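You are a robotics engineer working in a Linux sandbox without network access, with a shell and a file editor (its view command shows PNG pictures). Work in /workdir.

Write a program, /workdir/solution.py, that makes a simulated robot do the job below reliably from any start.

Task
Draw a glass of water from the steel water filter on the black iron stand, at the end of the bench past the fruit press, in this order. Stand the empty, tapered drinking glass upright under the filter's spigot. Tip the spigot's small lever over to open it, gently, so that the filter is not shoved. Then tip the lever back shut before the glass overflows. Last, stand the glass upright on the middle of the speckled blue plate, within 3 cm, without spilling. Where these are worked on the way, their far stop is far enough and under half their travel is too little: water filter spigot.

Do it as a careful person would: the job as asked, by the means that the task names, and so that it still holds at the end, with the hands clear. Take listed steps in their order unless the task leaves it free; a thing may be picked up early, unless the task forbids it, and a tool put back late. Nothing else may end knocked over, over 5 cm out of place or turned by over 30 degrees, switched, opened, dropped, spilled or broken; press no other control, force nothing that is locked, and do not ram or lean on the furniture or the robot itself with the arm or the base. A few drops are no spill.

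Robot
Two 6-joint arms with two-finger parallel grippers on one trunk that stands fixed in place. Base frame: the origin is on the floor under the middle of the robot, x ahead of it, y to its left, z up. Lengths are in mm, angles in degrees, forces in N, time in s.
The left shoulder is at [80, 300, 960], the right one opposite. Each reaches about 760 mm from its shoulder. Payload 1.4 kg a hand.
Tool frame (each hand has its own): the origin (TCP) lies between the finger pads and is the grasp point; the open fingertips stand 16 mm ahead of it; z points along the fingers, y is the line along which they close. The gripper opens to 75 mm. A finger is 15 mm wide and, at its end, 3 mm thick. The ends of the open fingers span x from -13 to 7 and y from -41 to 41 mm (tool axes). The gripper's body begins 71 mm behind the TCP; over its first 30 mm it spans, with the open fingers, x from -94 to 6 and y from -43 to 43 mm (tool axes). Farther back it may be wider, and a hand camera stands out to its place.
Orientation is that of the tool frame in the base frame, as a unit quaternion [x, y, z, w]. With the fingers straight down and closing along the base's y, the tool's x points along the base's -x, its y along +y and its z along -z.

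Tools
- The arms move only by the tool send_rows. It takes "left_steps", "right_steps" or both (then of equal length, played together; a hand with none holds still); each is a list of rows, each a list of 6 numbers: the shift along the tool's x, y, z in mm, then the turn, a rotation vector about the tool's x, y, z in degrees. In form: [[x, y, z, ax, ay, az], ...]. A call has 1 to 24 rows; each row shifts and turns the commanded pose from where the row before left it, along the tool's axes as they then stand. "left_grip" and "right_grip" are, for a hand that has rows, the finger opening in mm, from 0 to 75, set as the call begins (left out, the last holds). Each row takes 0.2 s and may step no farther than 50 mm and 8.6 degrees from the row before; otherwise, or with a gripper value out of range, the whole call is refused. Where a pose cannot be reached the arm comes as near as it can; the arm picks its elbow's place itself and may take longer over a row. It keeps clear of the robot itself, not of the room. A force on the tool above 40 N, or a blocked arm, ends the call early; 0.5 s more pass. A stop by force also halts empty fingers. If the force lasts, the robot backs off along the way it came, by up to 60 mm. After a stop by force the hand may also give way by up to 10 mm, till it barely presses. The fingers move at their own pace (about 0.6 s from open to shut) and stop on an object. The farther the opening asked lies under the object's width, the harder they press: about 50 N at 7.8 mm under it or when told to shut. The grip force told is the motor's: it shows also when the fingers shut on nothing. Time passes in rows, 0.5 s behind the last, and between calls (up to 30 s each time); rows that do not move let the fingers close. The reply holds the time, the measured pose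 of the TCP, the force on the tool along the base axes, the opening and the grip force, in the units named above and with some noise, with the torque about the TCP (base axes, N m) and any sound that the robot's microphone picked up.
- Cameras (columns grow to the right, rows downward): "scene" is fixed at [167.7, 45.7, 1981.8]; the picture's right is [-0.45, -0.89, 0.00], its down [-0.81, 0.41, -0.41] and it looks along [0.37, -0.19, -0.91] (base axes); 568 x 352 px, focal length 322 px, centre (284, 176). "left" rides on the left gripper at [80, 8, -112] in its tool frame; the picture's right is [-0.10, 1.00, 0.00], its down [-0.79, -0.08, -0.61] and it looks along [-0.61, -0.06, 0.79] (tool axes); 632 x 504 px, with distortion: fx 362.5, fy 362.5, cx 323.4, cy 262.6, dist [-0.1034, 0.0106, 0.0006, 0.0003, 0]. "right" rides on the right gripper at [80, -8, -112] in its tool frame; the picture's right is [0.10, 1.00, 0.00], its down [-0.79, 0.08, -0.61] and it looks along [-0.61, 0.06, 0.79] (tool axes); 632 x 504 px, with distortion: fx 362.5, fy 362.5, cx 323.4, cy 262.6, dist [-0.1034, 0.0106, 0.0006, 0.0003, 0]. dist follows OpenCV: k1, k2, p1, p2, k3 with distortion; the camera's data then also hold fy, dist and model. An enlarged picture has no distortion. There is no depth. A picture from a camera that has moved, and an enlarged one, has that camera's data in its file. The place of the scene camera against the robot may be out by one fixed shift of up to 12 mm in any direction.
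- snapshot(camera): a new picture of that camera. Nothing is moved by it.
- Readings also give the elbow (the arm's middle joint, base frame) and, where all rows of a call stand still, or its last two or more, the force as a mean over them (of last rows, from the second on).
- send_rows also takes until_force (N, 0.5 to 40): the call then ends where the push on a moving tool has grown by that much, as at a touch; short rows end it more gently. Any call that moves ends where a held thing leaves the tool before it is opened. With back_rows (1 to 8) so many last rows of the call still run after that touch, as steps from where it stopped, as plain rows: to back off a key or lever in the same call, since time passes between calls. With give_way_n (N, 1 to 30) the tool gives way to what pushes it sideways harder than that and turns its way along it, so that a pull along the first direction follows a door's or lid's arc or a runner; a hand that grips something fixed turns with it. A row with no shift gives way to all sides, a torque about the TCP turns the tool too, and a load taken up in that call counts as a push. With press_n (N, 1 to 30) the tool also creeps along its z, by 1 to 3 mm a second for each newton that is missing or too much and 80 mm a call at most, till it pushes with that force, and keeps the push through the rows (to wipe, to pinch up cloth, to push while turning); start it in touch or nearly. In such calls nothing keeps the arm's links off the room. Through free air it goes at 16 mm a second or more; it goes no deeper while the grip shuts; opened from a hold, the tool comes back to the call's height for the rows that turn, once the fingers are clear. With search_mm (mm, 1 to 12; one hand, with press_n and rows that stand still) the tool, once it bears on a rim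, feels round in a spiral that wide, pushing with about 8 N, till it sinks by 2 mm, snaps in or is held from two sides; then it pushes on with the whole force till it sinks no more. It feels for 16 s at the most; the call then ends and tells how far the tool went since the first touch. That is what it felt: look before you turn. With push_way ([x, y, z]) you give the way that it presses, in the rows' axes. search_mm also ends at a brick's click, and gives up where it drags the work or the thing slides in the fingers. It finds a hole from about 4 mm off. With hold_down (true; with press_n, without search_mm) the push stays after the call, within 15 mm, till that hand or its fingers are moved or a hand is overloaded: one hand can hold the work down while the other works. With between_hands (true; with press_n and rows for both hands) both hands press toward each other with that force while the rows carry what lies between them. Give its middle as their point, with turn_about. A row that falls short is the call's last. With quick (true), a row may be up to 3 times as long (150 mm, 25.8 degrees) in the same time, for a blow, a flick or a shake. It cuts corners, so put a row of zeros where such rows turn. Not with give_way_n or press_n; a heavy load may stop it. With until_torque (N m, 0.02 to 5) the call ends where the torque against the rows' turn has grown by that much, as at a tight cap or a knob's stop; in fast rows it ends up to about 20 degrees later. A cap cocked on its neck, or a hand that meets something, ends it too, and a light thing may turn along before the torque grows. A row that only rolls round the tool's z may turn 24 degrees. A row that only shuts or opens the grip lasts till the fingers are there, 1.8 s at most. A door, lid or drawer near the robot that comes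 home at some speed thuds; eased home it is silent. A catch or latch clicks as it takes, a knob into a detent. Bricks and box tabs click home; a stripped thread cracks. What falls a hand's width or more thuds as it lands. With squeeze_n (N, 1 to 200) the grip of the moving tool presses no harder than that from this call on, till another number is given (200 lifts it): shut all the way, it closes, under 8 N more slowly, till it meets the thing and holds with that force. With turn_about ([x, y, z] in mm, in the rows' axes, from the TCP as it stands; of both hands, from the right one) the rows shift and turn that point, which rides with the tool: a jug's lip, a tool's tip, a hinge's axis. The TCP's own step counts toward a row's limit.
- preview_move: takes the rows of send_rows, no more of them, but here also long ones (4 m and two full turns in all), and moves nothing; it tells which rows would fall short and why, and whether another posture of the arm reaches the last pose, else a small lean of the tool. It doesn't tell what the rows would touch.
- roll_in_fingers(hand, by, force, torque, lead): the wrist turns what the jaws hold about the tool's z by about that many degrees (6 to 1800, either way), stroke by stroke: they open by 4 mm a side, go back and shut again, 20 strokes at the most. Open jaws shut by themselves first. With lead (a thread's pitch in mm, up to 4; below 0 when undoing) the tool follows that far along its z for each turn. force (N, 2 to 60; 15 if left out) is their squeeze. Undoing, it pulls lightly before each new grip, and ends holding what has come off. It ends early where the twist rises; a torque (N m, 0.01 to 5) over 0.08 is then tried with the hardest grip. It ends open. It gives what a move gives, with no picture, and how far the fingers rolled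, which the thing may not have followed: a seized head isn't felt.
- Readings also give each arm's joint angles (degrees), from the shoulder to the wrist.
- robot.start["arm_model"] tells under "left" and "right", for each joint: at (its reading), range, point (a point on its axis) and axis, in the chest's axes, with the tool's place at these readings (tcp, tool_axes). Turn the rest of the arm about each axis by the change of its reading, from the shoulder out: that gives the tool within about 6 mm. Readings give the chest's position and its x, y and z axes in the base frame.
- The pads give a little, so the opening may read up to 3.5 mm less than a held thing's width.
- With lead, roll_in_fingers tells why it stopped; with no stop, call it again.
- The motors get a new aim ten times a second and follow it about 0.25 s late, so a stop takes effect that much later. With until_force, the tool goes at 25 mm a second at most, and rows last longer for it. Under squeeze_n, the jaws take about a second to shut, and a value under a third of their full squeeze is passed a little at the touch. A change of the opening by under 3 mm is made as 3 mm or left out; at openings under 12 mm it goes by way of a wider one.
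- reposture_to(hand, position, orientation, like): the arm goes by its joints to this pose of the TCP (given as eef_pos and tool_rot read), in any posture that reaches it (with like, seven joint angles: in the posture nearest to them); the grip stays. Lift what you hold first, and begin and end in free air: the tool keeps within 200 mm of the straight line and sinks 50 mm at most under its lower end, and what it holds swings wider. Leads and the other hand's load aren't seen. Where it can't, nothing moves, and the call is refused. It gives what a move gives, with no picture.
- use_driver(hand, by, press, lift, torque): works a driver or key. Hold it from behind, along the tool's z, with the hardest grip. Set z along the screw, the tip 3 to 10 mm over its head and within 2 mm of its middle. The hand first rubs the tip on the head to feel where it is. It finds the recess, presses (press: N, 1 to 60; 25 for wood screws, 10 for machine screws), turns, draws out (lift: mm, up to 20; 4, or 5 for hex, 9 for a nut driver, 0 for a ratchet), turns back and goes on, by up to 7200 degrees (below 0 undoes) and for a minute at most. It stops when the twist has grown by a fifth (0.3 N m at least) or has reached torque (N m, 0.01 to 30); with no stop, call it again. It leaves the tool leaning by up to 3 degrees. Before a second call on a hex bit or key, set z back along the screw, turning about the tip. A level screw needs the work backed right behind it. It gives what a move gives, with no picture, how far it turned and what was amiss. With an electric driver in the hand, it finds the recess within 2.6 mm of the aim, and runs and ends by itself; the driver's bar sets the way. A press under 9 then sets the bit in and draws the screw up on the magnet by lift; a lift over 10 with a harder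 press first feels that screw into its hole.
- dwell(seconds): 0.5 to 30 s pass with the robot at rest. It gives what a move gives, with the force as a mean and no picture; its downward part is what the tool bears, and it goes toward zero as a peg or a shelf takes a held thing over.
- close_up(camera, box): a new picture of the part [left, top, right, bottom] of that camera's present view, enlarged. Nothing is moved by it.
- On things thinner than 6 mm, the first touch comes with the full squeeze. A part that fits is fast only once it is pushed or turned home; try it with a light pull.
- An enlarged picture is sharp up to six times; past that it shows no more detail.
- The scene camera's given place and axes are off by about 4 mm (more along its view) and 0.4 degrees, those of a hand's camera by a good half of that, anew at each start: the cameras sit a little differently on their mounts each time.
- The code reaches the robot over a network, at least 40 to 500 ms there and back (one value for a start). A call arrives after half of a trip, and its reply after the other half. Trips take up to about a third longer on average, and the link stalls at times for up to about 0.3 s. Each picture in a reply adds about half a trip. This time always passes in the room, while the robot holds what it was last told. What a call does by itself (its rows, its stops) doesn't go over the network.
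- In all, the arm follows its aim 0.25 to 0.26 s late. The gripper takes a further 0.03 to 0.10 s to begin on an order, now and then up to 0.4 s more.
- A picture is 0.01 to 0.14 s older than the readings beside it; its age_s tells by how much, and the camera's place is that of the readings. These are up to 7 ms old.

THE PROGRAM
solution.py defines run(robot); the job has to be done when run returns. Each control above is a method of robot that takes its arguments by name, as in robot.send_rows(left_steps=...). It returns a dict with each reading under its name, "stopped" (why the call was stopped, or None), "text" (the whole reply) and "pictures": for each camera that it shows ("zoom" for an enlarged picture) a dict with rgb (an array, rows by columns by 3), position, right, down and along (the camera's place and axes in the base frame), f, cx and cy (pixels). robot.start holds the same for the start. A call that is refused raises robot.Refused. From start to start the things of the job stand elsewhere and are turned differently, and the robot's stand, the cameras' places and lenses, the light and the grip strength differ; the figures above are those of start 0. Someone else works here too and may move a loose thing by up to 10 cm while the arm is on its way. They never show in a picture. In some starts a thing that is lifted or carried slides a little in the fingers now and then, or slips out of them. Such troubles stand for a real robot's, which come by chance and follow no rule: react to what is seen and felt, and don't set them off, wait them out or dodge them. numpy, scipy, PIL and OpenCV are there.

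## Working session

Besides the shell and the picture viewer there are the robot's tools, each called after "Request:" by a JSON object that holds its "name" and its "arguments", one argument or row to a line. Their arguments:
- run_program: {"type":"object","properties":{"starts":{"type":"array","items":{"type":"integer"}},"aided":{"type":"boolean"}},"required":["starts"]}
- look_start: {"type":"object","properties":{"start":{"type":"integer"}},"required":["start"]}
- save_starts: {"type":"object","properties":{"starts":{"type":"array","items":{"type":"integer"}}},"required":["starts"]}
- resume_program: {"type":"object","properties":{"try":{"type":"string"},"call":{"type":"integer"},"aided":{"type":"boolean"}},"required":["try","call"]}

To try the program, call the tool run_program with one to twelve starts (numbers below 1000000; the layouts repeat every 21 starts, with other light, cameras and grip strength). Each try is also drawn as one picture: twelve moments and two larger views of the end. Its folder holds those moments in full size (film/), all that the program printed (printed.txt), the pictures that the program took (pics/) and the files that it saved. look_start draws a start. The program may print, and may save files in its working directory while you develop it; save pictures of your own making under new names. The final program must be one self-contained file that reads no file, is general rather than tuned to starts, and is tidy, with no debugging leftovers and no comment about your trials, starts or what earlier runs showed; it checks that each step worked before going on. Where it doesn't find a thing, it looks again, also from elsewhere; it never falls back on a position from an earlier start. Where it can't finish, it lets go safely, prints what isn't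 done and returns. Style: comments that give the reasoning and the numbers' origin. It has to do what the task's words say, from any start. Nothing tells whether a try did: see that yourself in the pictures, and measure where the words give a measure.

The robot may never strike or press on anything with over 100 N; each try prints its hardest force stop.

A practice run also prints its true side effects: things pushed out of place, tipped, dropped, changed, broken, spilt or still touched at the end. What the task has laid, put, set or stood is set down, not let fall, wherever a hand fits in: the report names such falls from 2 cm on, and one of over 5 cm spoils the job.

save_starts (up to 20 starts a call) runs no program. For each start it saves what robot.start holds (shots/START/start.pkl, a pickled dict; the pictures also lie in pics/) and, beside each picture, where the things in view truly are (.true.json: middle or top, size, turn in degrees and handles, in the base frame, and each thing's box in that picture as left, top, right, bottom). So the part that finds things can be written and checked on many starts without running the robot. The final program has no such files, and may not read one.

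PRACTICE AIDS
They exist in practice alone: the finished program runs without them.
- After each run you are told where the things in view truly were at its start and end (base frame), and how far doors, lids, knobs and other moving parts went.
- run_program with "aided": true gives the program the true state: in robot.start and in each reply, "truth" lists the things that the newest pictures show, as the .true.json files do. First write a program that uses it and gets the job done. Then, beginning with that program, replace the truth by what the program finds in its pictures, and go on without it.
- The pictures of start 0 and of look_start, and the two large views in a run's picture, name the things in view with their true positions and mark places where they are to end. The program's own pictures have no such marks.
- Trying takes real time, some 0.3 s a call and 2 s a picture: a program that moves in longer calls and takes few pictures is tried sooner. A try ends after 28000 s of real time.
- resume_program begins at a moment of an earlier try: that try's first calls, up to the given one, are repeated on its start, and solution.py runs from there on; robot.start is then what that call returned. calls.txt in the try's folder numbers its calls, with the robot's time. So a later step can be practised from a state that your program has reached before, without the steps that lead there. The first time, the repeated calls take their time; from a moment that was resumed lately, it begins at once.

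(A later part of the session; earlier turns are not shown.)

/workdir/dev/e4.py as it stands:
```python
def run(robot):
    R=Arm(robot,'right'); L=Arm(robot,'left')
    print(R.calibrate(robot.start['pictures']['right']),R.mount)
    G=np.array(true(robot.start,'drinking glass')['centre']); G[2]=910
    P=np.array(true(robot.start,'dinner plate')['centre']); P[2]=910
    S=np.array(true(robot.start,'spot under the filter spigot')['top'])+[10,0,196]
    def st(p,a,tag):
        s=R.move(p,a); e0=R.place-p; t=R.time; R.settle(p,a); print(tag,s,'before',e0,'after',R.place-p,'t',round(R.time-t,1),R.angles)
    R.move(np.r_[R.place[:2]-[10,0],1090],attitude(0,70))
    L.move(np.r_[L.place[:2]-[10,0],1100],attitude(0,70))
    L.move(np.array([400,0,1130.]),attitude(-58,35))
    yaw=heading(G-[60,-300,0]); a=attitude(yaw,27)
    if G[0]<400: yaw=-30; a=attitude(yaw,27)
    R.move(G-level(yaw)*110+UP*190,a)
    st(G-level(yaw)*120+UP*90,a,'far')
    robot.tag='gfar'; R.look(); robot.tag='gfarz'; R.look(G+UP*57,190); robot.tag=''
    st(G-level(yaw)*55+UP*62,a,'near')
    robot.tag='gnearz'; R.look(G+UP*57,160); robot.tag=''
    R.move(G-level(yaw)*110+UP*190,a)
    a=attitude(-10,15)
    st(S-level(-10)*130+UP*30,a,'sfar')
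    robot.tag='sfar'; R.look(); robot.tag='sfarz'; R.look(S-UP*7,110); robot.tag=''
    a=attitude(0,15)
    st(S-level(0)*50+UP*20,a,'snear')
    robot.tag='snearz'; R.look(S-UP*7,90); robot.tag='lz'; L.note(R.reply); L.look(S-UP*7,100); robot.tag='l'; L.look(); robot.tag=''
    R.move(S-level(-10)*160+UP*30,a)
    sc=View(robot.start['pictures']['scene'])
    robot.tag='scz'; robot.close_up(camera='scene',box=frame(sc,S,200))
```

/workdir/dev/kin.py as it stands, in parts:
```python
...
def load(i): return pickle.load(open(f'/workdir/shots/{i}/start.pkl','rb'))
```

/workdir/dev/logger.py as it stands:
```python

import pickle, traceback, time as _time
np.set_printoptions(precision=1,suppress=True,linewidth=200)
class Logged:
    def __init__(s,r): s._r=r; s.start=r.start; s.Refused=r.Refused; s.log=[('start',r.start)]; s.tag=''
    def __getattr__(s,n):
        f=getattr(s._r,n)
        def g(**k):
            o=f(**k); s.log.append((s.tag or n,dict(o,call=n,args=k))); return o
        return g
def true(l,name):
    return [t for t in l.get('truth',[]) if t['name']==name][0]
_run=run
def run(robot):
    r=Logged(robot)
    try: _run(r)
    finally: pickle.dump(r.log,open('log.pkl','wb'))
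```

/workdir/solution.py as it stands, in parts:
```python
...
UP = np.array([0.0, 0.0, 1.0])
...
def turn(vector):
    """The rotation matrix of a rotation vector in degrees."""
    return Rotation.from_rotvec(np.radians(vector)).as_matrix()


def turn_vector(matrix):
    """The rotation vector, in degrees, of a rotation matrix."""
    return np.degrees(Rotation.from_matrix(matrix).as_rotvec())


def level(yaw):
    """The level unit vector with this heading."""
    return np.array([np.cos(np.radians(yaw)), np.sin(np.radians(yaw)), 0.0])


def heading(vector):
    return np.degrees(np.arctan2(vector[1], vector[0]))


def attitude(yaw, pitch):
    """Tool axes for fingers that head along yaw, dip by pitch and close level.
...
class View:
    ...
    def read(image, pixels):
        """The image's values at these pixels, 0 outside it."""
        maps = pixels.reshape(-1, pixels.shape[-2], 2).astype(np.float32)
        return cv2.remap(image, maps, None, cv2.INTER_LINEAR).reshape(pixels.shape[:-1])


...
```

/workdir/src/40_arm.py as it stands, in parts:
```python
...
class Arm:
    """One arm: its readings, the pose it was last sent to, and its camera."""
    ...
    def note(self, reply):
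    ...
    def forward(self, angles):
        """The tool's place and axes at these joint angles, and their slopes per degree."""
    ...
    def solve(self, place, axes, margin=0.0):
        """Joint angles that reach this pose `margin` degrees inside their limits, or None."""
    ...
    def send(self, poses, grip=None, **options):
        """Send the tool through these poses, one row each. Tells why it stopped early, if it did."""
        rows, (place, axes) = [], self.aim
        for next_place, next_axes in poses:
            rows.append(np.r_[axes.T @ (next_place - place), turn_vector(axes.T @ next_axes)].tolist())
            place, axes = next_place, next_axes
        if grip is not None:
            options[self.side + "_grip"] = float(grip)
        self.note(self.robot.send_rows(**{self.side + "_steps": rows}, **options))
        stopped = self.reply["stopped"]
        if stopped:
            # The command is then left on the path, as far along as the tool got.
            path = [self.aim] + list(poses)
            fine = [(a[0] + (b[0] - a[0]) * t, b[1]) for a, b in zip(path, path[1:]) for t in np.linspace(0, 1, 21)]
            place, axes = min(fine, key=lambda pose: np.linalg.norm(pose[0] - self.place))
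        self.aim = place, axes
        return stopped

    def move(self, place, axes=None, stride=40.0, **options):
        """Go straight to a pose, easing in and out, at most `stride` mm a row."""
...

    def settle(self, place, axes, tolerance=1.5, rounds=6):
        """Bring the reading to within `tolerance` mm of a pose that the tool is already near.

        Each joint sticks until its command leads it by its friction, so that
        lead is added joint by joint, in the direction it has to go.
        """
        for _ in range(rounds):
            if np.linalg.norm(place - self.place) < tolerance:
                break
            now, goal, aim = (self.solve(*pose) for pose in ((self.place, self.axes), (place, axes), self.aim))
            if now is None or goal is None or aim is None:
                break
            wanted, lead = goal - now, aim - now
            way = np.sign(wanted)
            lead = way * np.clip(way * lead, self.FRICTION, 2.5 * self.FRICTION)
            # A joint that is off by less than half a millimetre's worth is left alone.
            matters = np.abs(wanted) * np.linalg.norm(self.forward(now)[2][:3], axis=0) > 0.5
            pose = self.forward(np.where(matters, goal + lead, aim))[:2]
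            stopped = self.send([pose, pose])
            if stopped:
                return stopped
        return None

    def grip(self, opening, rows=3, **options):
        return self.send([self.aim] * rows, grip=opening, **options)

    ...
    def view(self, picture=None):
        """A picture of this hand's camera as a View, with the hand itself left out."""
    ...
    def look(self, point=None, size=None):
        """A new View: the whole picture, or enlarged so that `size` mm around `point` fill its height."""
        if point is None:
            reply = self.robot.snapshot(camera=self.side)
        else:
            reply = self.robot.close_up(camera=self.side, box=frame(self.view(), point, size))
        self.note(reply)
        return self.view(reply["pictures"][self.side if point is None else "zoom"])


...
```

Request:
{"name": "run_program", "arguments": {
  "starts": [3,5,17,25,30,34],
  "aided": true
}}

```text
start 3: the program crashed; ended at 19 s after 12 calls; force stops 0; side effects: none; picture: runs/007_start3/film.png
truly, at the start (base frame, mm): drinking glass middle [449.0, -472.0, 968.0], turned -60.0 degrees; spot under the filter spigot top [685.0, -500.0, 910.0], turned -90.0 degrees; dinner plate middle [513.0, -56.0, 921.0], turned -169.0 degrees; mug middle [471.0, 337.0, 954.0], turned 180.0 degrees; coffee bean jar middle [500.0, 147.0, 960.0], turned 90.0 degrees; dent corn jar middle [500.0, 477.0, 960.0], turned 90.0 degrees; mug middle [610.0, 266.0, 954.0], turned 90.0 degrees; baseboard heater thermostat dial middle [30.0, -647.0, 1215.0], turned to 0.0 degrees (shut 0.0, open 240.0); hanging scale pan middle [-200.0, -443.0, 1014.0], slid to 0.0 (shut 0.0, open 50.0); fourth bench cabinet top drawer middle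 [644.0, 460.0, 755.0], slid to 0.0 (shut 0.0, open 410.0)
truly, at the end (base frame, mm): drinking glass middle [449.0, -472.0, 968.0], turned -60.0 degrees; spot under the filter spigot top [685.0, -500.0, 910.0], turned -90.0 degrees; water filter spigot middle [690.0, -500.0, 1116.0], turned to -0.0 degrees (shut 0.0, open 50.0); dinner plate middle [513.0, -56.0, 921.0], turned -169.0 degrees; coffee bean jar middle [500.0, 147.0, 960.0], turned 90.0 degrees; coffee mill crank middle [675.0, 100.0, 1073.0], turned to 0.0 degrees (shut 0.0, open 360.0); mug middle [610.0, 266.0, 954.0], turned 90.0 degrees; mug middle [471.0, 337.0, 954.0], turned 180.0 degrees; fifth bench cabinet drawer middle [644.0, -280.0, 755.0], slid to 0.0 (shut 0.0, open 410.0); baseboard heater thermostat dial middle [30.0, -647.0, 1215.0], turned to 0.0 degrees (shut 0.0, open 240.0)
truly, parts that move: baseboard heater thermostat dial turns from 0 (shut) to 240 (open) degrees: 0 at the start, 0 to 0 on the way, 0 at the end; hanging scale pan slides from 0 (shut) to 50 (open) mm: 0 at the start, 0 to 0 on the way, 0 at the end; fourth bench cabinet top drawer slides from 0 (shut) to 410 (open) mm: 0 at the start, 0 to 0 on the way, 0 at the end; coffee mill crank turns from 0 (shut) to 360 (open) degrees: 0 at the start, 0 to 0 on the way, 0 at the end; fifth bench cabinet drawer slides from 0 (shut) to 410 (open) mm: 0 at the start, 0 to 0 on the way, 0 at the end; water filter spigot turns from 0 (shut) to 50 (open) degrees: -0 at the start, -0 to -0 on the way, -0 at the end
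True [-0.7  2.5  0.7]
far None before [ -1.9  -1.1 -45. ] after [ -2.7   0.5 -37.9] t 6.2 [-23.4 -35.  152.4   1.7  90.8  -0.8]
Traceback (most recent call last):
  File "solution.py", line 514, in run
    try: _run(r)
         ~~~~^^^
  File "solution.py", line 486, in run
    robot.tag='gfar'; R.look(); robot.tag='gfarz'; R.look(G+UP*57,190); robot.tag=''
                      ~~~~~~^^
  File "solution.py", line 460, in look
    self.note(reply)
    ~~~~~~~~~^^^^^^^
  File "solution.py", line 339, in note
    self.place = np.array(reply[self.side + "_eef_pos"], float)
                          ~~~~~^^^^^^^^^^^^^^^^^^^^^^^^
KeyError: 'right_eef_pos'

start 5: the program crashed; ended at 16 s after 9 calls; force stops 0; side effects: none; picture: runs/007_start5/film.png
truly, at the start (base frame, mm): drinking glass middle [559.0, -404.0, 968.0], turned 20.0 degrees; spot under the filter spigot top [685.0, -450.0, 910.0], turned -90.0 degrees; water filter spigot middle [690.0, -450.0, 1116.0], turned to -0.0 degrees (shut 0.0, open 50.0); dinner plate middle [608.0, 39.0, 921.0], turned -74.0 degrees; coffee bean jar middle [529.0, 230.0, 960.0], turned 90.0 degrees; mug middle [500.0, 420.0, 954.0], turned 180.0 degrees; fifth bench cabinet drawer middle [644.0, -230.0, 755.0], slid to 0.0 (shut 0.0, open 410.0); fourth bench cabinet top drawer middle [644.0, 510.0, 755.0], slid to 0.0 (shut 0.0, open 410.0); coffee mill crank middle [675.0, 150.0, 1073.0], turned to 0.0 degrees (shut 0.0, open 360.0)
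truly, at the end (base frame, mm): drinking glass middle [559.0, -404.0, 968.0], turned 20.0 degrees; spot under the filter spigot top [685.0, -450.0, 910.0], turned -90.0 degrees; water filter spigot middle [690.0, -450.0, 1116.0], turned to -0.0 degrees (shut 0.0, open 50.0); dinner plate middle [608.0, 39.0, 921.0], turned -74.0 degrees; coffee bean jar middle [529.0, 230.0, 960.0], turned 90.0 degrees; coffee mill crank middle [675.0, 150.0, 1073.0], turned to 0.0 degrees (shut 0.0, open 360.0); fifth bench cabinet drawer middle [644.0, -230.0, 755.0], slid to 0.0 (shut 0.0, open 410.0); water filter middle [805.0, -450.0, 1154.0], turned -90.0 degrees; fruit press lever middle [801.0, -120.0, 1276.0], turned to 0.0 degrees (shut 0.0, open 75.0)
truly, parts that move: water filter spigot turns from 0 (shut) to 50 (open) degrees: -0 at the start, -0 to -0 on the way, -0 at the end; fifth bench cabinet drawer slides from 0 (shut) to 410 (open) mm: 0 at the start, 0 to 0 on the way, 0 at the end; fourth bench cabinet top drawer slides from 0 (shut) to 410 (open) mm: 0 at the start, 0 to 0 on the way, 0 at the end; coffee mill crank turns from 0 (shut) to 360 (open) degrees: 0 at the start, 0 to 0 on the way, 0 at the end; fruit press lever turns from 0 (shut) to 75 (open) degrees: 0 at the start, 0 to 0 on the way, 0 at the end
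True [ 4.6  0.9 -1.5]
far None before [ 1.1 -0.1  5. ] after [ 0.1 -0.7  0.8] t 3.2 [-11.8 -14.9 133.8  -2.   90.   -0.1]
Traceback (most recent call last):
  File "solution.py", line 514, in run
    try: _run(r)
         ~~~~^^^
  File "solution.py", line 486, in run
    robot.tag='gfar'; R.look(); robot.tag='gfarz'; R.look(G+UP*57,190); robot.tag=''
                      ~~~~~~^^
  File "solution.py", line 460, in look
    self.note(reply)
    ~~~~~~~~~^^^^^^^
  File "solution.py", line 339, in note
    self.place = np.array(reply[self.side + "_eef_pos"], float)
                          ~~~~~^^^^^^^^^^^^^^^^^^^^^^^^
KeyError: 'right_eef_pos'

start 17: the program crashed; ended at 17 s after 12 calls; force stops 0; side effects: none; picture: runs/007_start17/film.png
truly, at the start (base frame, mm): drinking glass middle [345.0, -260.0, 968.0], turned -56.0 degrees; spot under the filter spigot top [585.0, -450.0, 910.0], turned -90.0 degrees; dinner plate middle [516.0, 56.0, 921.0], turned -119.0 degrees; coffee bean jar middle [400.0, 390.0, 960.0], turned 90.0 degrees; mug middle [510.0, 509.0, 954.0], turned 90.0 degrees; mug middle [371.0, 580.0, 954.0], turned 180.0 degrees; coffee mill crank middle [575.0, 150.0, 1073.0], turned to 0.0 degrees (shut 0.0, open 360.0); grain mill crank middle [587.0, 480.0, 1091.0], turned to 0.0 degrees (shut 0.0, open 360.0); fourth bench cabinet top drawer middle [544.0, 510.0, 755.0], slid to 0.0 (shut 0.0, open 410.0)
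truly, at the end (base frame, mm): drinking glass middle [345.0, -260.0, 968.0], turned -56.0 degrees; spot under the filter spigot top [585.0, -450.0, 910.0], turned -90.0 degrees; water filter spigot middle [590.0, -450.0, 1116.0], turned to -0.0 degrees (shut 0.0, open 50.0); dinner plate middle [516.0, 56.0, 921.0], turned -119.0 degrees; coffee mill crank middle [575.0, 150.0, 1073.0], turned to 0.0 degrees (shut 0.0, open 360.0); fruit press lever middle [701.0, -120.0, 1276.0], turned to 0.0 degrees (shut 0.0, open 75.0); fifth bench cabinet drawer middle [544.0, -230.0, 755.0], slid to 0.0 (shut 0.0, open 410.0); coffee bean jar middle [400.0, 390.0, 960.0], turned 90.0 degrees
truly, parts that move: coffee mill crank turns from 0 (shut) to 360 (open) degrees: 0 at the start, 0 to 0 on the way, 0 at the end; grain mill crank turns from 0 (shut) to 360 (open) degrees: 0 at the start, 0 to 0 on the way, 0 at the end; fourth bench cabinet top drawer slides from 0 (shut) to 410 (open) mm: 0 at the start, 0 to 0 on the way, 0 at the end; fruit press lever turns from 0 (shut) to 75 (open) degrees: 0 at the start, 0 to 0 on the way, 0 at the end; fifth bench cabinet drawer slides from 0 (shut) to 410 (open) mm: 0 at the start, 0 to 0 on the way, 0 at the end; water filter spigot turns from 0 (shut) to 50 (open) degrees: -0 at the start, -0 to -0 on the way, -0 at the end
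True [ 0.  -0.2  1.6]
far None before [-10.4 -29.6  -0.2] after [ -9.7 -27.7   0.3] t 6.1 [ 62.3 -28.8 130.7  77.8 148.2  87. ]
Traceback (most recent call last):
  File "solution.py", line 514, in run
    try: _run(r)
         ~~~~^^^
  File "solution.py", line 486, in run
    robot.tag='gfar'; R.look(); robot.tag='gfarz'; R.look(G+UP*57,190); robot.tag=''
                      ~~~~~~^^
  File "solution.py", line 460, in look
    self.note(reply)
    ~~~~~~~~~^^^^^^^
  File "solution.py", line 339, in note
    self.place = np.array(reply[self.side + "_eef_pos"], float)
                          ~~~~~^^^^^^^^^^^^^^^^^^^^^^^^
KeyError: 'right_eef_pos'

start 25: the program crashed; ended at 21 s after 12 calls; force stops 0; side effects: none; picture: runs/007_start25/film.png
truly, at the start (base frame, mm): drinking glass middle [586.0, -147.0, 968.0], turned -126.0 degrees; spot under the filter spigot top [685.0, -450.0, 910.0], turned -90.0 degrees; water filter spigot middle [690.0, -450.0, 1116.0], turned to -0.0 degrees (shut 0.0, open 50.0); dinner plate middle [594.0, 163.0, 921.0], turned -13.0 degrees; coffee bean jar middle [500.0, 384.0, 960.0], turned 90.0 degrees; mug middle [471.0, 574.0, 954.0], turned 180.0 degrees; mug middle [610.0, 503.0, 954.0], turned 90.0 degrees; fifth bench cabinet drawer middle [644.0, -230.0, 755.0], slid to 0.0 (shut 0.0, open 410.0); fourth bench cabinet top drawer middle [644.0, 510.0, 755.0], slid to 0.0 (shut 0.0, open 410.0); coffee mill crank middle [675.0, 150.0, 1073.0], turned to 0.0 degrees (shut 0.0, open 360.0)
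truly, at the end (base frame, mm): drinking glass middle [586.0, -147.0, 968.0], turned -126.0 degrees; spot under the filter spigot top [685.0, -450.0, 910.0], turned -90.0 degrees; water filter spigot middle [690.0, -450.0, 1116.0], turned to -0.0 degrees (shut 0.0, open 50.0); dinner plate middle [594.0, 163.0, 921.0], turned -13.0 degrees; fifth bench cabinet drawer middle [644.0, -230.0, 755.0], slid to 0.0 (shut 0.0, open 410.0); coffee mill crank middle [675.0, 150.0, 1073.0], turned to 0.0 degrees (shut 0.0, open 360.0); coffee bean jar middle [500.0, 384.0, 960.0], turned 90.0 degrees; fruit press lever middle [801.0, -120.0, 1276.0], turned to 0.0 degrees (shut 0.0, open 75.0)
truly, parts that move: water filter spigot turns from 0 (shut) to 50 (open) degrees: -0 at the start, -0 to -0 on the way, -0 at the end; fifth bench cabinet drawer slides from 0 (shut) to 410 (open) mm: 0 at the start, 0 to 0 on the way, 0 at the end; fourth bench cabinet top drawer slides from 0 (shut) to 410 (open) mm: 0 at the start, 0 to 0 on the way, 0 at the end; coffee mill crank turns from 0 (shut) to 360 (open) degrees: 0 at the start, 0 to 0 on the way, 0 at the end; fruit press lever turns from 0 (shut) to 75 (open) degrees: 0 at the start, 0 to 0 on the way, 0 at the end
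True [ 1.3 -1.8 -4.1]
far None before [ 0.5 -1.2  6.4] after [-0.9  0.4 -1.5] t 7.0 [ 16.3  -5.8 126.7  -3.4  90.    0.1]
Traceback (most recent call last):
  File "solution.py", line 514, in run
    try: _run(r)
         ~~~~^^^
  File "solution.py", line 486, in run
    robot.tag='gfar'; R.look(); robot.tag='gfarz'; R.look(G+UP*57,190); robot.tag=''
                      ~~~~~~^^
  File "solution.py", line 460, in look
    self.note(reply)
    ~~~~~~~~~^^^^^^^
  File "solution.py", line 339, in note
    self.place = np.array(reply[self.side + "_eef_pos"], float)
                          ~~~~~^^^^^^^^^^^^^^^^^^^^^^^^
KeyError: 'right_eef_pos'

start 30: the program crashed; ended at 21 s after 11 calls; force stops 0; side effects: none; picture: runs/007_start30/film.png
truly, at the start (base frame, mm): drinking glass middle [607.0, -76.0, 968.0], turned 44.0 degrees; spot under the filter spigot top [685.0, -450.0, 910.0], turned -90.0 degrees; dinner plate middle [568.0, 173.0, 921.0], turned 103.0 degrees; coffee bean jar middle [500.0, 384.0, 960.0], turned 90.0 degrees; mug middle [471.0, 574.0, 954.0], turned 180.0 degrees; mug middle [610.0, 503.0, 954.0], turned 90.0 degrees; fifth bench cabinet drawer middle [644.0, -230.0, 755.0], slid to 0.0 (shut 0.0, open 410.0); fourth bench cabinet top drawer middle [644.0, 510.0, 755.0], slid to 0.0 (shut 0.0, open 410.0); coffee mill crank middle [675.0, 150.0, 1073.0], turned to 0.0 degrees (shut 0.0, open 360.0)
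truly, at the end (base frame, mm): drinking glass middle [607.0, -76.0, 968.0], turned 44.0 degrees; spot under the filter spigot top [685.0, -450.0, 910.0], turned -90.0 degrees; dinner plate middle [568.0, 173.0, 921.0], turned 103.0 degrees; fifth bench cabinet drawer middle [644.0, -230.0, 755.0], slid to 0.0 (shut 0.0, open 410.0); coffee mill crank middle [675.0, 150.0, 1073.0], turned to 0.0 degrees (shut 0.0, open 360.0); fruit press lever middle [801.0, -120.0, 1276.0], turned to 0.0 degrees (shut 0.0, open 75.0); coffee bean jar middle [500.0, 384.0, 960.0], turned 90.0 degrees
truly, parts that move: fifth bench cabinet drawer slides from 0 (shut) to 410 (open) mm: 0 at the start, 0 to 0 on the way, 0 at the end; fourth bench cabinet top drawer slides from 0 (shut) to 410 (open) mm: 0 at the start, 0 to 0 on the way, 0 at the end; coffee mill crank turns from 0 (shut) to 360 (open) degrees: 0 at the start, 0 to 0 on the way, 0 at the end; grain mill crank turns from 0 (shut) to 360 (open) degrees: 0 at the start, 0 to 0 on the way, 0 at the end; fruit press lever turns from 0 (shut) to 75 (open) degrees: 0 at the start, 0 to 0 on the way, 0 at the end
True [ 0.6 -0.7 -0.6]
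far None before [ 0.8 -1.8  6.7] after [-0.4  0.5  0. ] t 6.2 [ 22.4   3.5 117.7  -4.2  90.1   0. ]
Traceback (most recent call last):
  File "solution.py", line 514, in run
    try: _run(r)
         ~~~~^^^
  File "solution.py", line 486, in run
    robot.tag='gfar'; R.look(); robot.tag='gfarz'; R.look(G+UP*57,190); robot.tag=''
                      ~~~~~~^^
  File "solution.py", line 460, in look
    self.note(reply)
    ~~~~~~~~~^^^^^^^
  File "solution.py", line 339, in note
    self.place = np.array(reply[self.side + "_eef_pos"], float)
                          ~~~~~^^^^^^^^^^^^^^^^^^^^^^^^
KeyError: 'right_eef_pos'

start 34: the program crashed; ended at 13 s after 7 calls; force stops 0; side effects: none; picture: runs/007_start34/film.png
truly, at the start (base frame, mm): drinking glass middle [485.0, -352.0, 968.0], turned 179.0 degrees; spot under the filter spigot top [685.0, -450.0, 910.0], turned -90.0 degrees; water filter spigot middle [690.0, -450.0, 1116.0], turned to -0.0 degrees (shut 0.0, open 50.0); dinner plate middle [516.0, -48.0, 921.0], turned -104.0 degrees; mug middle [471.0, 461.0, 954.0], turned 180.0 degrees; mug middle [610.0, 390.0, 954.0], turned 90.0 degrees; fifth bench cabinet drawer middle [644.0, -230.0, 755.0], slid to 0.0 (shut 0.0, open 410.0); fourth bench cabinet top drawer middle [644.0, 510.0, 755.0], slid to 0.0 (shut 0.0, open 410.0)
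truly, at the end (base frame, mm): drinking glass middle [485.0, -352.0, 968.0], turned 179.0 degrees; spot under the filter spigot top [685.0, -450.0, 910.0], turned -90.0 degrees; water filter spigot middle [690.0, -450.0, 1116.0], turned to -0.0 degrees (shut 0.0, open 50.0); dinner plate middle [516.0, -48.0, 921.0], turned -104.0 degrees; coffee mill crank middle [675.0, 150.0, 1073.0], turned to 0.0 degrees (shut 0.0, open 360.0); fifth bench cabinet drawer middle [644.0, -230.0, 755.0], slid to 0.0 (shut 0.0, open 410.0); fruit press lever middle [801.0, -120.0, 1276.0], turned to 0.0 degrees (shut 0.0, open 75.0)
truly, parts that move: water filter spigot turns from 0 (shut) to 50 (open) degrees: -0 at the start, -0 to -0 on the way, -0 at the end; fifth bench cabinet drawer slides from 0 (shut) to 410 (open) mm: 0 at the start, 0 to 0 on the way, 0 at the end; fourth bench cabinet top drawer slides from 0 (shut) to 410 (open) mm: 0 at the start, 0 to 0 on the way, 0 at the end; fruit press lever turns from 0 (shut) to 75 (open) degrees: 0 at the start, 0 to 0 on the way, 0 at the end; coffee mill crank turns from 0 (shut) to 360 (open) degrees: 0 at the start, 0 to 0 on the way, 0 at the end
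True [ 1.1  0.8 -1.9]
far None before [-0.9 -0.4  2.2] after [-0.7 -0.1 -0.4] t 1.0 [ -7.1 -36.7 146.    7.6  89.8  -0.1]
Traceback (most recent call last):
  File "solution.py", line 514, in run
    try: _run(r)
         ~~~~^^^
  File "solution.py", line 486, in run
    robot.tag='gfar'; R.look(); robot.tag='gfarz'; R.look(G+UP*57,190); robot.tag=''
                      ~~~~~~^^
  File "solution.py", line 460, in look
    self.note(reply)
    ~~~~~~~~~^^^^^^^
  File "solution.py", line 339, in note
    self.place = np.array(reply[self.side + "_eef_pos"], float)
                          ~~~~~^^^^^^^^^^^^^^^^^^^^^^^^
KeyError: 'right_eef_pos'
```

```bash
cd /workdir/dev; python3 - <<'EOF'
s=open('../src/40_arm.py').read()
s=s.replace("""        self.note(reply)
        return self.view(reply""","""        return self.view(reply""")
open('../src/40_arm.py','w').write(s)
EOF
cat > e5.py <<'EOF'
import re
def run(robot):
    R=Arm(robot,'right')
    print(robot.snapshot(camera='right').keys())
    R.move(np.r_[R.place[:2]-[10,0],1090],attitude(0,70))
    R.move(np.array([480,-300,1100.]),attitude(0,35))
    for z in (972,1020,1090):
      for pitch in (27,35,45):
        o=[]
        for az,rel in ((0,0),(0,20),(0,40),(0,-40),(8,55),(-25,0),(30,0)):
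            rows=[];p,a=R.aim; rs=np.arange(420,180,-10)
            for r in rs:
                q=np.array([60,-300,z])+level(az)*r; b=attitude(az+rel,pitch)
                rows.append(np.r_[a.T@(q-p),turn_vector(a.T@b)].tolist()); p,a=q,b
            t=robot.preview_move(right_steps=rows)['text']
            m=re.search(r'rows? (\d+)',t)
            o.append((az,rel,int(rs[int(m.group(1))-1]) if m else None))
            if rel in (0,40) and az==0 and z==972: print(t[:230])
        print(z,pitch,o)
EOF
cat ../src/[1-4]*.py e5.py > ../solution.py
```

```text
(no output)
```

Request:
{"name": "run_program", "arguments": {
  "starts": [0],
  "aided": true
}}

```text
start 0: the program ran to its end; ended at 18 s after 66 calls; force stops 0; side effects: none; picture: runs/008_start0/film.png
truly, at the start (base frame, mm): drinking glass middle [553.0, -144.0, 968.0], turned -28.0 degrees; spot under the filter spigot top [685.0, -450.0, 910.0], turned -90.0 degrees; dinner plate middle [520.0, 86.0, 921.0], turned 23.0 degrees; coffee bean jar middle [500.0, 341.0, 960.0], turned 90.0 degrees; mug middle [471.0, 531.0, 954.0], turned 180.0 degrees; mug middle [610.0, 460.0, 954.0], turned 90.0 degrees; fifth bench cabinet drawer middle [644.0, -230.0, 755.0], slid to 0.0 (shut 0.0, open 410.0); fourth bench cabinet top drawer middle [644.0, 510.0, 755.0], slid to 0.0 (shut 0.0, open 410.0); dent corn jar middle [500.0, 671.0, 960.0], turned 90.0 degrees; coffee mill crank middle [675.0, 150.0, 1073.0], turned to 0.0 degrees (shut 0.0, open 360.0)
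truly, at the end (base frame, mm): drinking glass middle [553.0, -144.0, 968.0], turned -28.0 degrees; spot under the filter spigot top [685.0, -450.0, 910.0], turned -90.0 degrees; water filter spigot middle [690.0, -450.0, 1116.0], turned to -0.0 degrees (shut 0.0, open 50.0); dinner plate middle [520.0, 86.0, 921.0], turned 23.0 degrees; coffee bean jar middle [500.0, 341.0, 960.0], turned 90.0 degrees; mug middle [471.0, 531.0, 954.0], turned 180.0 degrees; mug middle [610.0, 460.0, 954.0], turned 90.0 degrees; water filter middle [805.0, -450.0, 1154.0], turned -90.0 degrees; fifth bench cabinet drawer middle [644.0, -230.0, 755.0], slid to 0.0 (shut 0.0, open 410.0); fruit press lever middle [801.0, -120.0, 1276.0], turned to 0.0 degrees (shut 0.0, open 75.0); fourth bench cabinet top drawer middle [644.0, 510.0, 755.0], slid to 0.0 (shut 0.0, open 410.0); dent corn jar middle [500.0, 671.0, 960.0], turned 90.0 degrees; top tank of the filter middle [830.0, -450.0, 1296.0], turned -90.0 degrees; coffee mill crank middle [675.0, 150.0, 1073.0], turned to 0.0 degrees (shut 0.0, open 360.0)
truly, parts that move: fifth bench cabinet drawer slides from 0 (shut) to 410 (open) mm: 0 at the start, 0 to 0 on the way, 0 at the end; fourth bench cabinet top drawer slides from 0 (shut) to 410 (open) mm: 0 at the start, 0 to 0 on the way, 0 at the end; coffee mill crank turns from 0 (shut) to 360 (open) degrees: 0 at the start, 0 to 0 on the way, 0 at the end; baseboard heater thermostat dial turns from 0 (shut) to 240 (open) degrees: 0 at the start, 0 to 0 on the way, 0 at the end; fruit press lever turns from 0 (shut) to 75 (open) degrees: 0 at the start, 0 to 0 on the way, 0 at the end; water filter spigot turns from 0 (shut) to 50 (open) degrees: -0 at the start, -0 to -0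 on the way, -0 at the end
dict_keys(['stopped', 'text', 'taken', 'truth', 'pictures'])
right hand would fall short: row 21, 22, 23, 24 (row 21: the arm would meet the robot's body; short by 12.0 mm and 0.0 degrees; no clear posture reaches the last pose from here; it does with the tool turned by [-10.0, 21.0, -19.0]
every row is in reach
972 27 [(0, 0, 220), (0, 20, 190), (0, 40, None), (0, -40, None), (8, 55, None), (-25, 0, 220), (30, 0, 220)]
right hand would fall short: row 21, 22, 23, 24 (row 21: the arm would meet the robot's body; short by 11.0 mm and 0.0 degrees; no clear posture reaches the last pose from here; it does with the tool turned by [-12.0, 21.0, -17.0]
every row is in reach
972 35 [(0, 0, 220), (0, 20, None), (0, 40, None), (0, -40, None), (8, 55, None), (-25, 0, 220), (30, 0, 220)]
right hand would fall short: row 22, 23, 24 (row 22: the arm would meet the robot's body; short by 9.0 mm and 0.0 degrees; no clear posture reaches the last pose from here; it does with the tool turned by [-7.0, 11.0, -7.0] degree
every row is in reach
972 45 [(0, 0, 210), (0, 20, None), (0, 40, None), (0, -40, None), (8, 55, None), (-25, 0, 210), (30, 0, 210)]
1020 27 [(0, 0, 210), (0, 20, None), (0, 40, None), (0, -40, None), (8, 55, 190), (-25, 0, 210), (30, 0, 210)]
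1020 35 [(0, 0, None), (0, 20, None), (0, 40, None), (0, -40, None), (8, 55, None), (-25, 0, None), (30, 0, None)]
1020 45 [(0, 0, None), (0, 20, None), (0, 40, None), (0, -40, None), (8, 55, None), (-25, 0, None), (30, 0, None)]
1090 27 [(0, 0, None), (0, 20, None), (0, 40, None), (0, -40, None), (8, 55, 220), (-25, 0, None), (30, 0, None)]
1090 35 [(0, 0, None), (0, 20, None), (0, 40, None), (0, -40, None), (8, 55, 210), (-25, 0, None), (30, 0, None)]
1090 45 [(0, 0, None), (0, 20, None), (0, 40, None), (0, -40, None), (8, 55, 210), (-25, 0, None), (30, 0, None)]
```

```bash
cd /workdir; python3 -c "
import pickle
for s in (3,17):
  log=pickle.load(open(f'runs/007_start{s}/log.pkl','rb'))
  for t,l in log[:7]:
    if 'right_eef_pos' in l: print(t,l['right_eef_pos'],l['right_joint angles'],l['stopped'],[x for x in l['text'].split('\n') if not x.startswith(('left_','right_','time','chest','right joints'))],[k for k in l if not k.startswith(('left_','right_','time','chest','truth','text','pictures','stopped','call','args'))])
    
print(log[-1][1]['taken'],log[-1][1]['text'])
"
```

```text
start [159.8, -541.1, 883.1] [-58.9, 6.1, 0.0, 120.8, 52.8, 90.5, -58.8] None [] ['arm_model']
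send_rows [151.6, -540.9, 1052.8] [-70.2, -2.9, 0.0, 89.4, 87.4, 74.5, -69.2] None ['right hand out of reach, approached as far as the arm can: row 7 (row 7: joint 4 at its end (1 is at the shoulder); short by 11.0 mm and 1.0 degrees)'] ['right hand out of reach, approached as far as the arm can', "right joints allow a turn about the tool's z of"]
send_rows [151.5, -541.0, 1052.9] [-70.2, -2.9, 0.0, 89.4, 87.4, 74.5, -69.2] None ["left joints allow a turn about the tool's z of: [130.0, -130.0]"] ["left joints allow a turn about the tool's z of"]
send_rows [151.5, -541.1, 1053.0] [-70.2, -2.9, 0.0, 89.4, 87.4, 74.5, -69.2] None ["left joints allow a turn about the tool's z of: [100.0, -130.0]"] ["left joints allow a turn about the tool's z of"]
send_rows [351.1, -429.0, 1053.3] [-23.0, -31.7, 0.0, 129.5, 22.2, 91.5, -1.1] None [] ["right joints allow a turn about the tool's z of"]
send_rows [337.3, -424.6, 955.0] [-23.3, -33.5, 0.0, 152.9, 0.4, 91.3, -1.2] None [] ["right joints allow a turn about the tool's z of"]
send_rows [336.2, -422.9, 961.6] [-23.4, -35.0, 0.0, 152.4, 1.7, 90.8, -0.8] None [] ["right joints allow a turn about the tool's z of"]
start [236.9, -462.2, 1033.4] [-36.2, 1.5, 0.0, 90.9, 87.6, 90.2, -36.0] None [] ['arm_model']
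send_rows [227.9, -463.0, 1084.1] [-46.5, -9.2, 0.0, 88.0, 87.5, 76.2, -44.6] None [] ["right joints allow a turn about the tool's z of"]
send_rows [227.9, -463.0, 1084.1] [-46.5, -9.2, 0.0, 87.9, 87.5, 76.2, -44.5] None ["left joints allow a turn about the tool's z of: [120.0, -130.0]"] ["left joints allow a turn about the tool's z of"]
send_rows [227.9, -463.1, 1084.3] [-46.5, -9.2, 0.0, 87.9, 87.5, 76.2, -44.5] None ["left joints allow a turn about the tool's z of: [100.0, -130.0]"] ["left joints allow a turn about the tool's z of"]
send_rows [248.8, -235.2, 1097.5] [54.4, -27.4, 0.0, 107.5, 86.7, 146.6, 72.9] None ['right hand out of reach, approached as far as the arm can: row 9 (row 9: joint 4 at its end (1 is at the shoulder); short by 11.0 mm and 2.0 degrees)'] ['right hand out of reach, approached as far as the arm can', "right joints allow a turn about the tool's z of"]
send_rows [230.7, -229.6, 999.8] [61.6, -30.0, 0.0, 131.1, 77.2, 147.4, 86.4] None [] ["right joints allow a turn about the tool's z of"]
send_rows [231.3, -227.9, 1000.0] [62.3, -28.8, 0.0, 130.8, 77.8, 148.2, 87.0] None [] ["right joints allow a turn about the tool's z of"]
 taken
```

```bash
cd /workdir/dev; python3 - <<'EOF'
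s=open('../src/40_arm.py').read()
s=s.replace("""        if stopped:
            # The command is then left""","""        if "out of reach" in self.reply["text"]:
            stopped, (place, axes) = "the pose is out of reach", (self.place, self.axes)
        elif stopped:
            # The command is then left""")
s=s.replace("""    def settle(self""","""    def swing(self, place, axes):
        \"\"\"Go through free air by turning the joints evenly, which keeps them inside their limits.\"\"\"
        start, goal = self.solve(*self.aim), self.solve(place, axes)
        if start is None or goal is None:
            return "the pose is out of reach"
        # Turning all joints by 4.5 degrees together moves the tool by less than a row allows.
        count = int(np.ceil(1.6 * self.sweep_of(start, goal))) + 1
        ease = (1 - np.cos(np.linspace(0, np.pi, count + 1)[1:])) / 2
        poses = [self.forward(start + (goal - start) * t)[:2] for t in ease]
        for first in range(0, count, 24):
            stopped = self.send(poses[first:first + 24])
            if stopped:
                return stopped
        return None

    def settle(self""")
s=s.replace("""        # Turning all joints by 4.5 degrees together moves the tool by less than a row allows.
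        count = int(np.ceil(1.6 * self.sweep_of(start, goal))) + 1
""","""        rates = [self.forward(start + (goal - start) * t)[2] @ (goal - start) for t in np.linspace(0, 1, 7)]
        count = int(1.6 * max(max(np.linalg.norm(rate[:3]) / 45, np.linalg.norm(rate[3:]) / 8) for rate in rates)) + 1
""")
s=s.replace("""    def grip(self""","""    def rise(self, height):
        \"\"\"Go straight up from the rest pose. Tipping the hand outward meanwhile spares the wrist's limit.\"\"\"
        outward = heading(self.place - self.pivots[0])
        return self.move(np.r_[self.place[:2], height], turn(-35 * level(outward + 90)) @ self.axes)

    def grip(self""")
open('../src/40_arm.py','w').write(s)
s=open('e4.py').read()
s=s.replace("R.move(np.r_[R.place[:2]-[10,0],1090],attitude(0,70))","print(R.rise(1090))").replace("L.move(np.r_[L.place[:2]-[10,0],1100],attitude(0,70))","print(L.rise(1090))")
s=s.replace("L.move(np.array([400,0,1130.])","L.swing(np.array([S[0]-300,20,1130.])")
s=s.replace("    if G[0]<400: yaw=-30; a=attitude(yaw,27)\n    R.move(G-level(yaw)*110+UP*190,a)\n    st(G-level(yaw)*120+UP*90,a,'far')","    d=min(120,np.linalg.norm((G-[60,-300,0])[:2])-235)\n    R.swing(G-level(yaw)*d+UP*190,a)\n    st(G-level(yaw)*d+UP*90,a,'far')")
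s=s.replace("R.move(G-level(yaw)*110+UP*190,a)","R.move(G-level(yaw)*d+UP*190,a)").replace("L.note(R.reply); ","L.note(R.reply); ")
open('e4.py','w').write(s)
EOF
cat ../src/[1-4]*.py e4.py logger.py > ../solution.py
```

```text
(no output)
```

Request:
{"name": "run_program", "arguments": {
  "starts": [3,17,30,34],
  "aided": true
}}

```text
start 3: the program ran to its end; ended at 34 s after 30 calls; force stops 0; side effects: none; picture: runs/009_start3/film.png
truly, at the start (base frame, mm): drinking glass middle [449.0, -472.0, 968.0], turned -60.0 degrees; spot under the filter spigot top [685.0, -500.0, 910.0], turned -90.0 degrees; dinner plate middle [513.0, -56.0, 921.0], turned -169.0 degrees; mug middle [471.0, 337.0, 954.0], turned 180.0 degrees; coffee bean jar middle [500.0, 147.0, 960.0], turned 90.0 degrees; dent corn jar middle [500.0, 477.0, 960.0], turned 90.0 degrees; mug middle [610.0, 266.0, 954.0], turned 90.0 degrees; baseboard heater thermostat dial middle [30.0, -647.0, 1215.0], turned to 0.0 degrees (shut 0.0, open 240.0); hanging scale pan middle [-200.0, -443.0, 1014.0], slid to 0.0 (shut 0.0, open 50.0); fourth bench cabinet top drawer middle [644.0, 460.0, 755.0], slid to 0.0 (shut 0.0, open 410.0)
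truly, at the end (base frame, mm): drinking glass middle [449.0, -472.0, 968.0], turned -60.0 degrees; spot under the filter spigot top [685.0, -500.0, 910.0], turned -90.0 degrees; water filter spigot middle [690.0, -500.0, 1116.0], turned to -0.0 degrees (shut 0.0, open 50.0); dinner plate middle [513.0, -56.0, 921.0], turned -169.0 degrees; coffee bean jar middle [500.0, 147.0, 960.0], turned 90.0 degrees; water filter middle [805.0, -500.0, 1154.0], turned -90.0 degrees; coffee mill crank middle [675.0, 100.0, 1073.0], turned to 0.0 degrees (shut 0.0, open 360.0); top tank of the filter middle [830.0, -500.0, 1296.0], turned -90.0 degrees; mug middle [610.0, 266.0, 954.0], turned 90.0 degrees; fruit press lever middle [801.0, -170.0, 1276.0], turned to 0.0 degrees (shut 0.0, open 75.0); fifth bench cabinet drawer middle [644.0, -280.0, 755.0], slid to 0.0 (shut 0.0, open 410.0)
truly, parts that move: baseboard heater thermostat dial turns from 0 (shut) to 240 (open) degrees: 0 at the start, 0 to 0 on the way, 0 at the end; hanging scale pan slides from 0 (shut) to 50 (open) mm: 0 at the start, 0 to 0 on the way, 0 at the end; fourth bench cabinet top drawer slides from 0 (shut) to 410 (open) mm: 0 at the start, 0 to 0 on the way, 0 at the end; coffee mill crank turns from 0 (shut) to 360 (open) degrees: 0 at the start, 0 to 0 on the way, 0 at the end; fifth bench cabinet drawer slides from 0 (shut) to 410 (open) mm: 0 at the start, 0 to 0 on the way, 0 at the end; water filter spigot turns from 0 (shut) to 50 (open) degrees: -0 at the start, -0 to -0 on the way, -0 at the end; fruit press lever turns from 0 (shut) to 75 (open) degrees: 0 at the start, 0 to 0 on the way, 0 at the end
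True [-0.7  2.5  0.7]
None
None
far None before [ 0.3 -1.3  1.2] after [-0.3 -0.3  0.5] t 1.0 [-24.  -37.4 145.9   8.5  89.9  -0.3]
near None before [-3.4  1.2 -3.6] after [-0.2 -0.   0.5] t 2.1 [-23.9 -17.5 142.5  -8.1  89.9   0. ]
sfar None before [-3.9 -2.4 -1.4] after [ 0.1 -0.9  0. ] t 4.0 [-22.8  10.4  88.9   5.8  77.9  -3.3]
snear None before [-1.9  2.   4.6] after [-0.3  0.2  1.1] t 4.1 [-24.7  32.4  59.7  14.4  66.1  -6.5]

start 17: the program ran to its end; ended at 44 s after 41 calls; force stops 0; side effects: none; picture: runs/009_start17/film.png
truly, at the start (base frame, mm): drinking glass middle [345.0, -260.0, 968.0], turned -56.0 degrees; spot under the filter spigot top [585.0, -450.0, 910.0], turned -90.0 degrees; dinner plate middle [516.0, 56.0, 921.0], turned -119.0 degrees; coffee bean jar middle [400.0, 390.0, 960.0], turned 90.0 degrees; mug middle [510.0, 509.0, 954.0], turned 90.0 degrees; mug middle [371.0, 580.0, 954.0], turned 180.0 degrees; coffee mill crank middle [575.0, 150.0, 1073.0], turned to 0.0 degrees (shut 0.0, open 360.0); grain mill crank middle [587.0, 480.0, 1091.0], turned to 0.0 degrees (shut 0.0, open 360.0); fourth bench cabinet top drawer middle [544.0, 510.0, 755.0], slid to 0.0 (shut 0.0, open 410.0)
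truly, at the end (base frame, mm): drinking glass middle [345.0, -260.0, 968.0], turned -56.0 degrees; spot under the filter spigot top [585.0, -450.0, 910.0], turned -90.0 degrees; water filter spigot middle [590.0, -450.0, 1116.0], turned to -0.0 degrees (shut 0.0, open 50.0); dinner plate middle [516.0, 56.0, 921.0], turned -119.0 degrees; water filter middle [705.0, -450.0, 1154.0], turned -90.0 degrees; coffee mill crank middle [575.0, 150.0, 1073.0], turned to 0.0 degrees (shut 0.0, open 360.0); top tank of the filter middle [730.0, -450.0, 1296.0], turned -90.0 degrees; coffee bean jar middle [400.0, 390.0, 960.0], turned 90.0 degrees; fruit press lever middle [701.0, -120.0, 1276.0], turned to 0.0 degrees (shut 0.0, open 75.0)
truly, parts that move: coffee mill crank turns from 0 (shut) to 360 (open) degrees: 0 at the start, 0 to 0 on the way, 0 at the end; grain mill crank turns from 0 (shut) to 360 (open) degrees: 0 at the start, 0 to 0 on the way, 0 at the end; fourth bench cabinet top drawer slides from 0 (shut) to 410 (open) mm: 0 at the start, 0 to 0 on the way, 0 at the end; fifth bench cabinet drawer slides from 0 (shut) to 410 (open) mm: 0 at the start, 0 to 0 on the way, 0 at the end; fruit press lever turns from 0 (shut) to 75 (open) degrees: 0 at the start, 0 to 0 on the way, 0 at the end; water filter spigot turns from 0 (shut) to 50 (open) degrees: -0 at the start, -0 to -0 on the way, -0 at the end
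True [ 0.  -0.2  1.6]
None
None
far None before [  1.4   1.  -10.7] after [ 0.6  1.5 -8.5] t 6.1 [  8.1 -56.6 150.7  25.3  89.7   0.1]
near None before [ -1.5   0.2 -15.8] after [ 1.5 -7.  -4.7] t 3.8 [  6.  -59.8 157.4  20.7  89.6  -0.3]
sfar None before [-7.8 13.7 12.4] after [-3.4  5.   8.2] t 6.1 [-21.  -15.2 112.2   7.   78.8  -2.6]
snear None before [-7.9 11.8 16.8] after [-2.4  4.1  9. ] t 6.1 [-23.9   4.2  96.5   4.4  66.5  -6.2]

start 30: the program ran to its end; ended at 43 s after 31 calls; force stops 0; side effects: none; picture: runs/009_start30/film.png
truly, at the start (base frame, mm): drinking glass middle [607.0, -76.0, 968.0], turned 44.0 degrees; spot under the filter spigot top [685.0, -450.0, 910.0], turned -90.0 degrees; dinner plate middle [568.0, 173.0, 921.0], turned 103.0 degrees; coffee bean jar middle [500.0, 384.0, 960.0], turned 90.0 degrees; mug middle [471.0, 574.0, 954.0], turned 180.0 degrees; mug middle [610.0, 503.0, 954.0], turned 90.0 degrees; fifth bench cabinet drawer middle [644.0, -230.0, 755.0], slid to 0.0 (shut 0.0, open 410.0); fourth bench cabinet top drawer middle [644.0, 510.0, 755.0], slid to 0.0 (shut 0.0, open 410.0); coffee mill crank middle [675.0, 150.0, 1073.0], turned to 0.0 degrees (shut 0.0, open 360.0)
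truly, at the end (base frame, mm): drinking glass middle [607.0, -76.0, 968.0], turned 44.0 degrees; spot under the filter spigot top [685.0, -450.0, 910.0], turned -90.0 degrees; water filter spigot middle [690.0, -450.0, 1116.0], turned to -0.0 degrees (shut 0.0, open 50.0); dinner plate middle [568.0, 173.0, 921.0], turned 103.0 degrees; water filter middle [805.0, -450.0, 1154.0], turned -90.0 degrees; coffee mill crank middle [675.0, 150.0, 1073.0], turned to 0.0 degrees (shut 0.0, open 360.0); top tank of the filter middle [830.0, -450.0, 1296.0], turned -90.0 degrees; coffee bean jar middle [500.0, 384.0, 960.0], turned 90.0 degrees; fruit press lever middle [801.0, -120.0, 1276.0], turned to 0.0 degrees (shut 0.0, open 75.0); fifth bench cabinet drawer middle [644.0, -230.0, 755.0], slid to 0.0 (shut 0.0, open 410.0)
truly, parts that move: fifth bench cabinet drawer slides from 0 (shut) to 410 (open) mm: 0 at the start, 0 to 0 on the way, 0 at the end; fourth bench cabinet top drawer slides from 0 (shut) to 410 (open) mm: 0 at the start, 0 to 0 on the way, 0 at the end; coffee mill crank turns from 0 (shut) to 360 (open) degrees: 0 at the start, 0 to 0 on the way, 0 at the end; grain mill crank turns from 0 (shut) to 360 (open) degrees: 0 at the start, 0 to 0 on the way, 0 at the end; fruit press lever turns from 0 (shut) to 75 (open) degrees: 0 at the start, 0 to 0 on the way, 0 at the end; water filter spigot turns from 0 (shut) to 50 (open) degrees: -0 at the start, -0 to -0 on the way, -0 at the end
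True [ 0.6 -0.7 -0.6]
None
None
far None before [ 0.4 -0.6  6.3] after [0.6 0.5 0. ] t 3.8 [ 22.3   3.6 117.5  -4.2  90.    0. ]
near None before [-3.8 -2.2 -1.2] after [-0.7  0.4 -0.1] t 2.5 [ 22.4  19.  105.3  -7.1  90.1   0. ]
sfar None before [-2.4  2.  -0.7] after [-0.2  0.4  1.1] t 7.4 [-15.5   6.5  93.1   5.1  85.   -1.5]
snear None before [-1.1  1.9  3.8] after [-0.1  0.3 -1.1] t 1.3 [-18.9  27.   68.6  10.2  71.9  -4.8]

start 34: the program ran to its end; ended at 27 s after 26 calls; force stops 0; side effects: none; picture: runs/009_start34/film.png
truly, at the start (base frame, mm): drinking glass middle [485.0, -352.0, 968.0], turned 179.0 degrees; spot under the filter spigot top [685.0, -450.0, 910.0], turned -90.0 degrees; water filter spigot middle [690.0, -450.0, 1116.0], turned to -0.0 degrees (shut 0.0, open 50.0); dinner plate middle [516.0, -48.0, 921.0], turned -104.0 degrees; mug middle [471.0, 461.0, 954.0], turned 180.0 degrees; mug middle [610.0, 390.0, 954.0], turned 90.0 degrees; fifth bench cabinet drawer middle [644.0, -230.0, 755.0], slid to 0.0 (shut 0.0, open 410.0); fourth bench cabinet top drawer middle [644.0, 510.0, 755.0], slid to 0.0 (shut 0.0, open 410.0)
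truly, at the end (base frame, mm): drinking glass middle [485.0, -352.0, 968.0], turned 179.0 degrees; spot under the filter spigot top [685.0, -450.0, 910.0], turned -90.0 degrees; water filter spigot middle [690.0, -450.0, 1116.0], turned to -0.0 degrees (shut 0.0, open 50.0); dinner plate middle [516.0, -48.0, 921.0], turned -104.0 degrees; water filter middle [805.0, -450.0, 1154.0], turned -90.0 degrees; top tank of the filter middle [830.0, -450.0, 1296.0], turned -90.0 degrees; fruit press lever middle [801.0, -120.0, 1276.0], turned to 0.0 degrees (shut 0.0, open 75.0); fifth bench cabinet drawer middle [644.0, -230.0, 755.0], slid to 0.0 (shut 0.0, open 410.0)
truly, parts that move: water filter spigot turns from 0 (shut) to 50 (open) degrees: -0 at the start, -0 to -0 on the way, -0 at the end; fifth bench cabinet drawer slides from 0 (shut) to 410 (open) mm: 0 at the start, 0 to 0 on the way, 0 at the end; fourth bench cabinet top drawer slides from 0 (shut) to 410 (open) mm: 0 at the start, 0 to 0 on the way, 0 at the end; coffee mill crank turns from 0 (shut) to 360 (open) degrees: 0 at the start, 0 to 0 on the way, 0 at the end; fruit press lever turns from 0 (shut) to 75 (open) degrees: 0 at the start, 0 to 0 on the way, 0 at the end
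True [ 1.1  0.8 -1.9]
None
None
far None before [-0.5  0.4  3. ] after [ 0.   0.2 -0.6] t 3.9 [ -7.  -36.4 145.7   7.8  90.    0.1]
near None before [-3.   0.1 -3.6] after [ 1.3 -0.5 -0.2] t 1.0 [ -7.  -16.3 141.7  -8.4  90.    0.1]
sfar None before [-2.8  2.1 -1.8] after [ 0.1 -0.5 -1.4] t 1.0 [-15.8   6.9  92.8   5.5  84.4  -1.5]
snear None before [-1.9  0.8  4.4] after [ 0.1  0.  -0.8] t 1.0 [-19.   27.1  68.4  10.4  71.8  -5. ]
```

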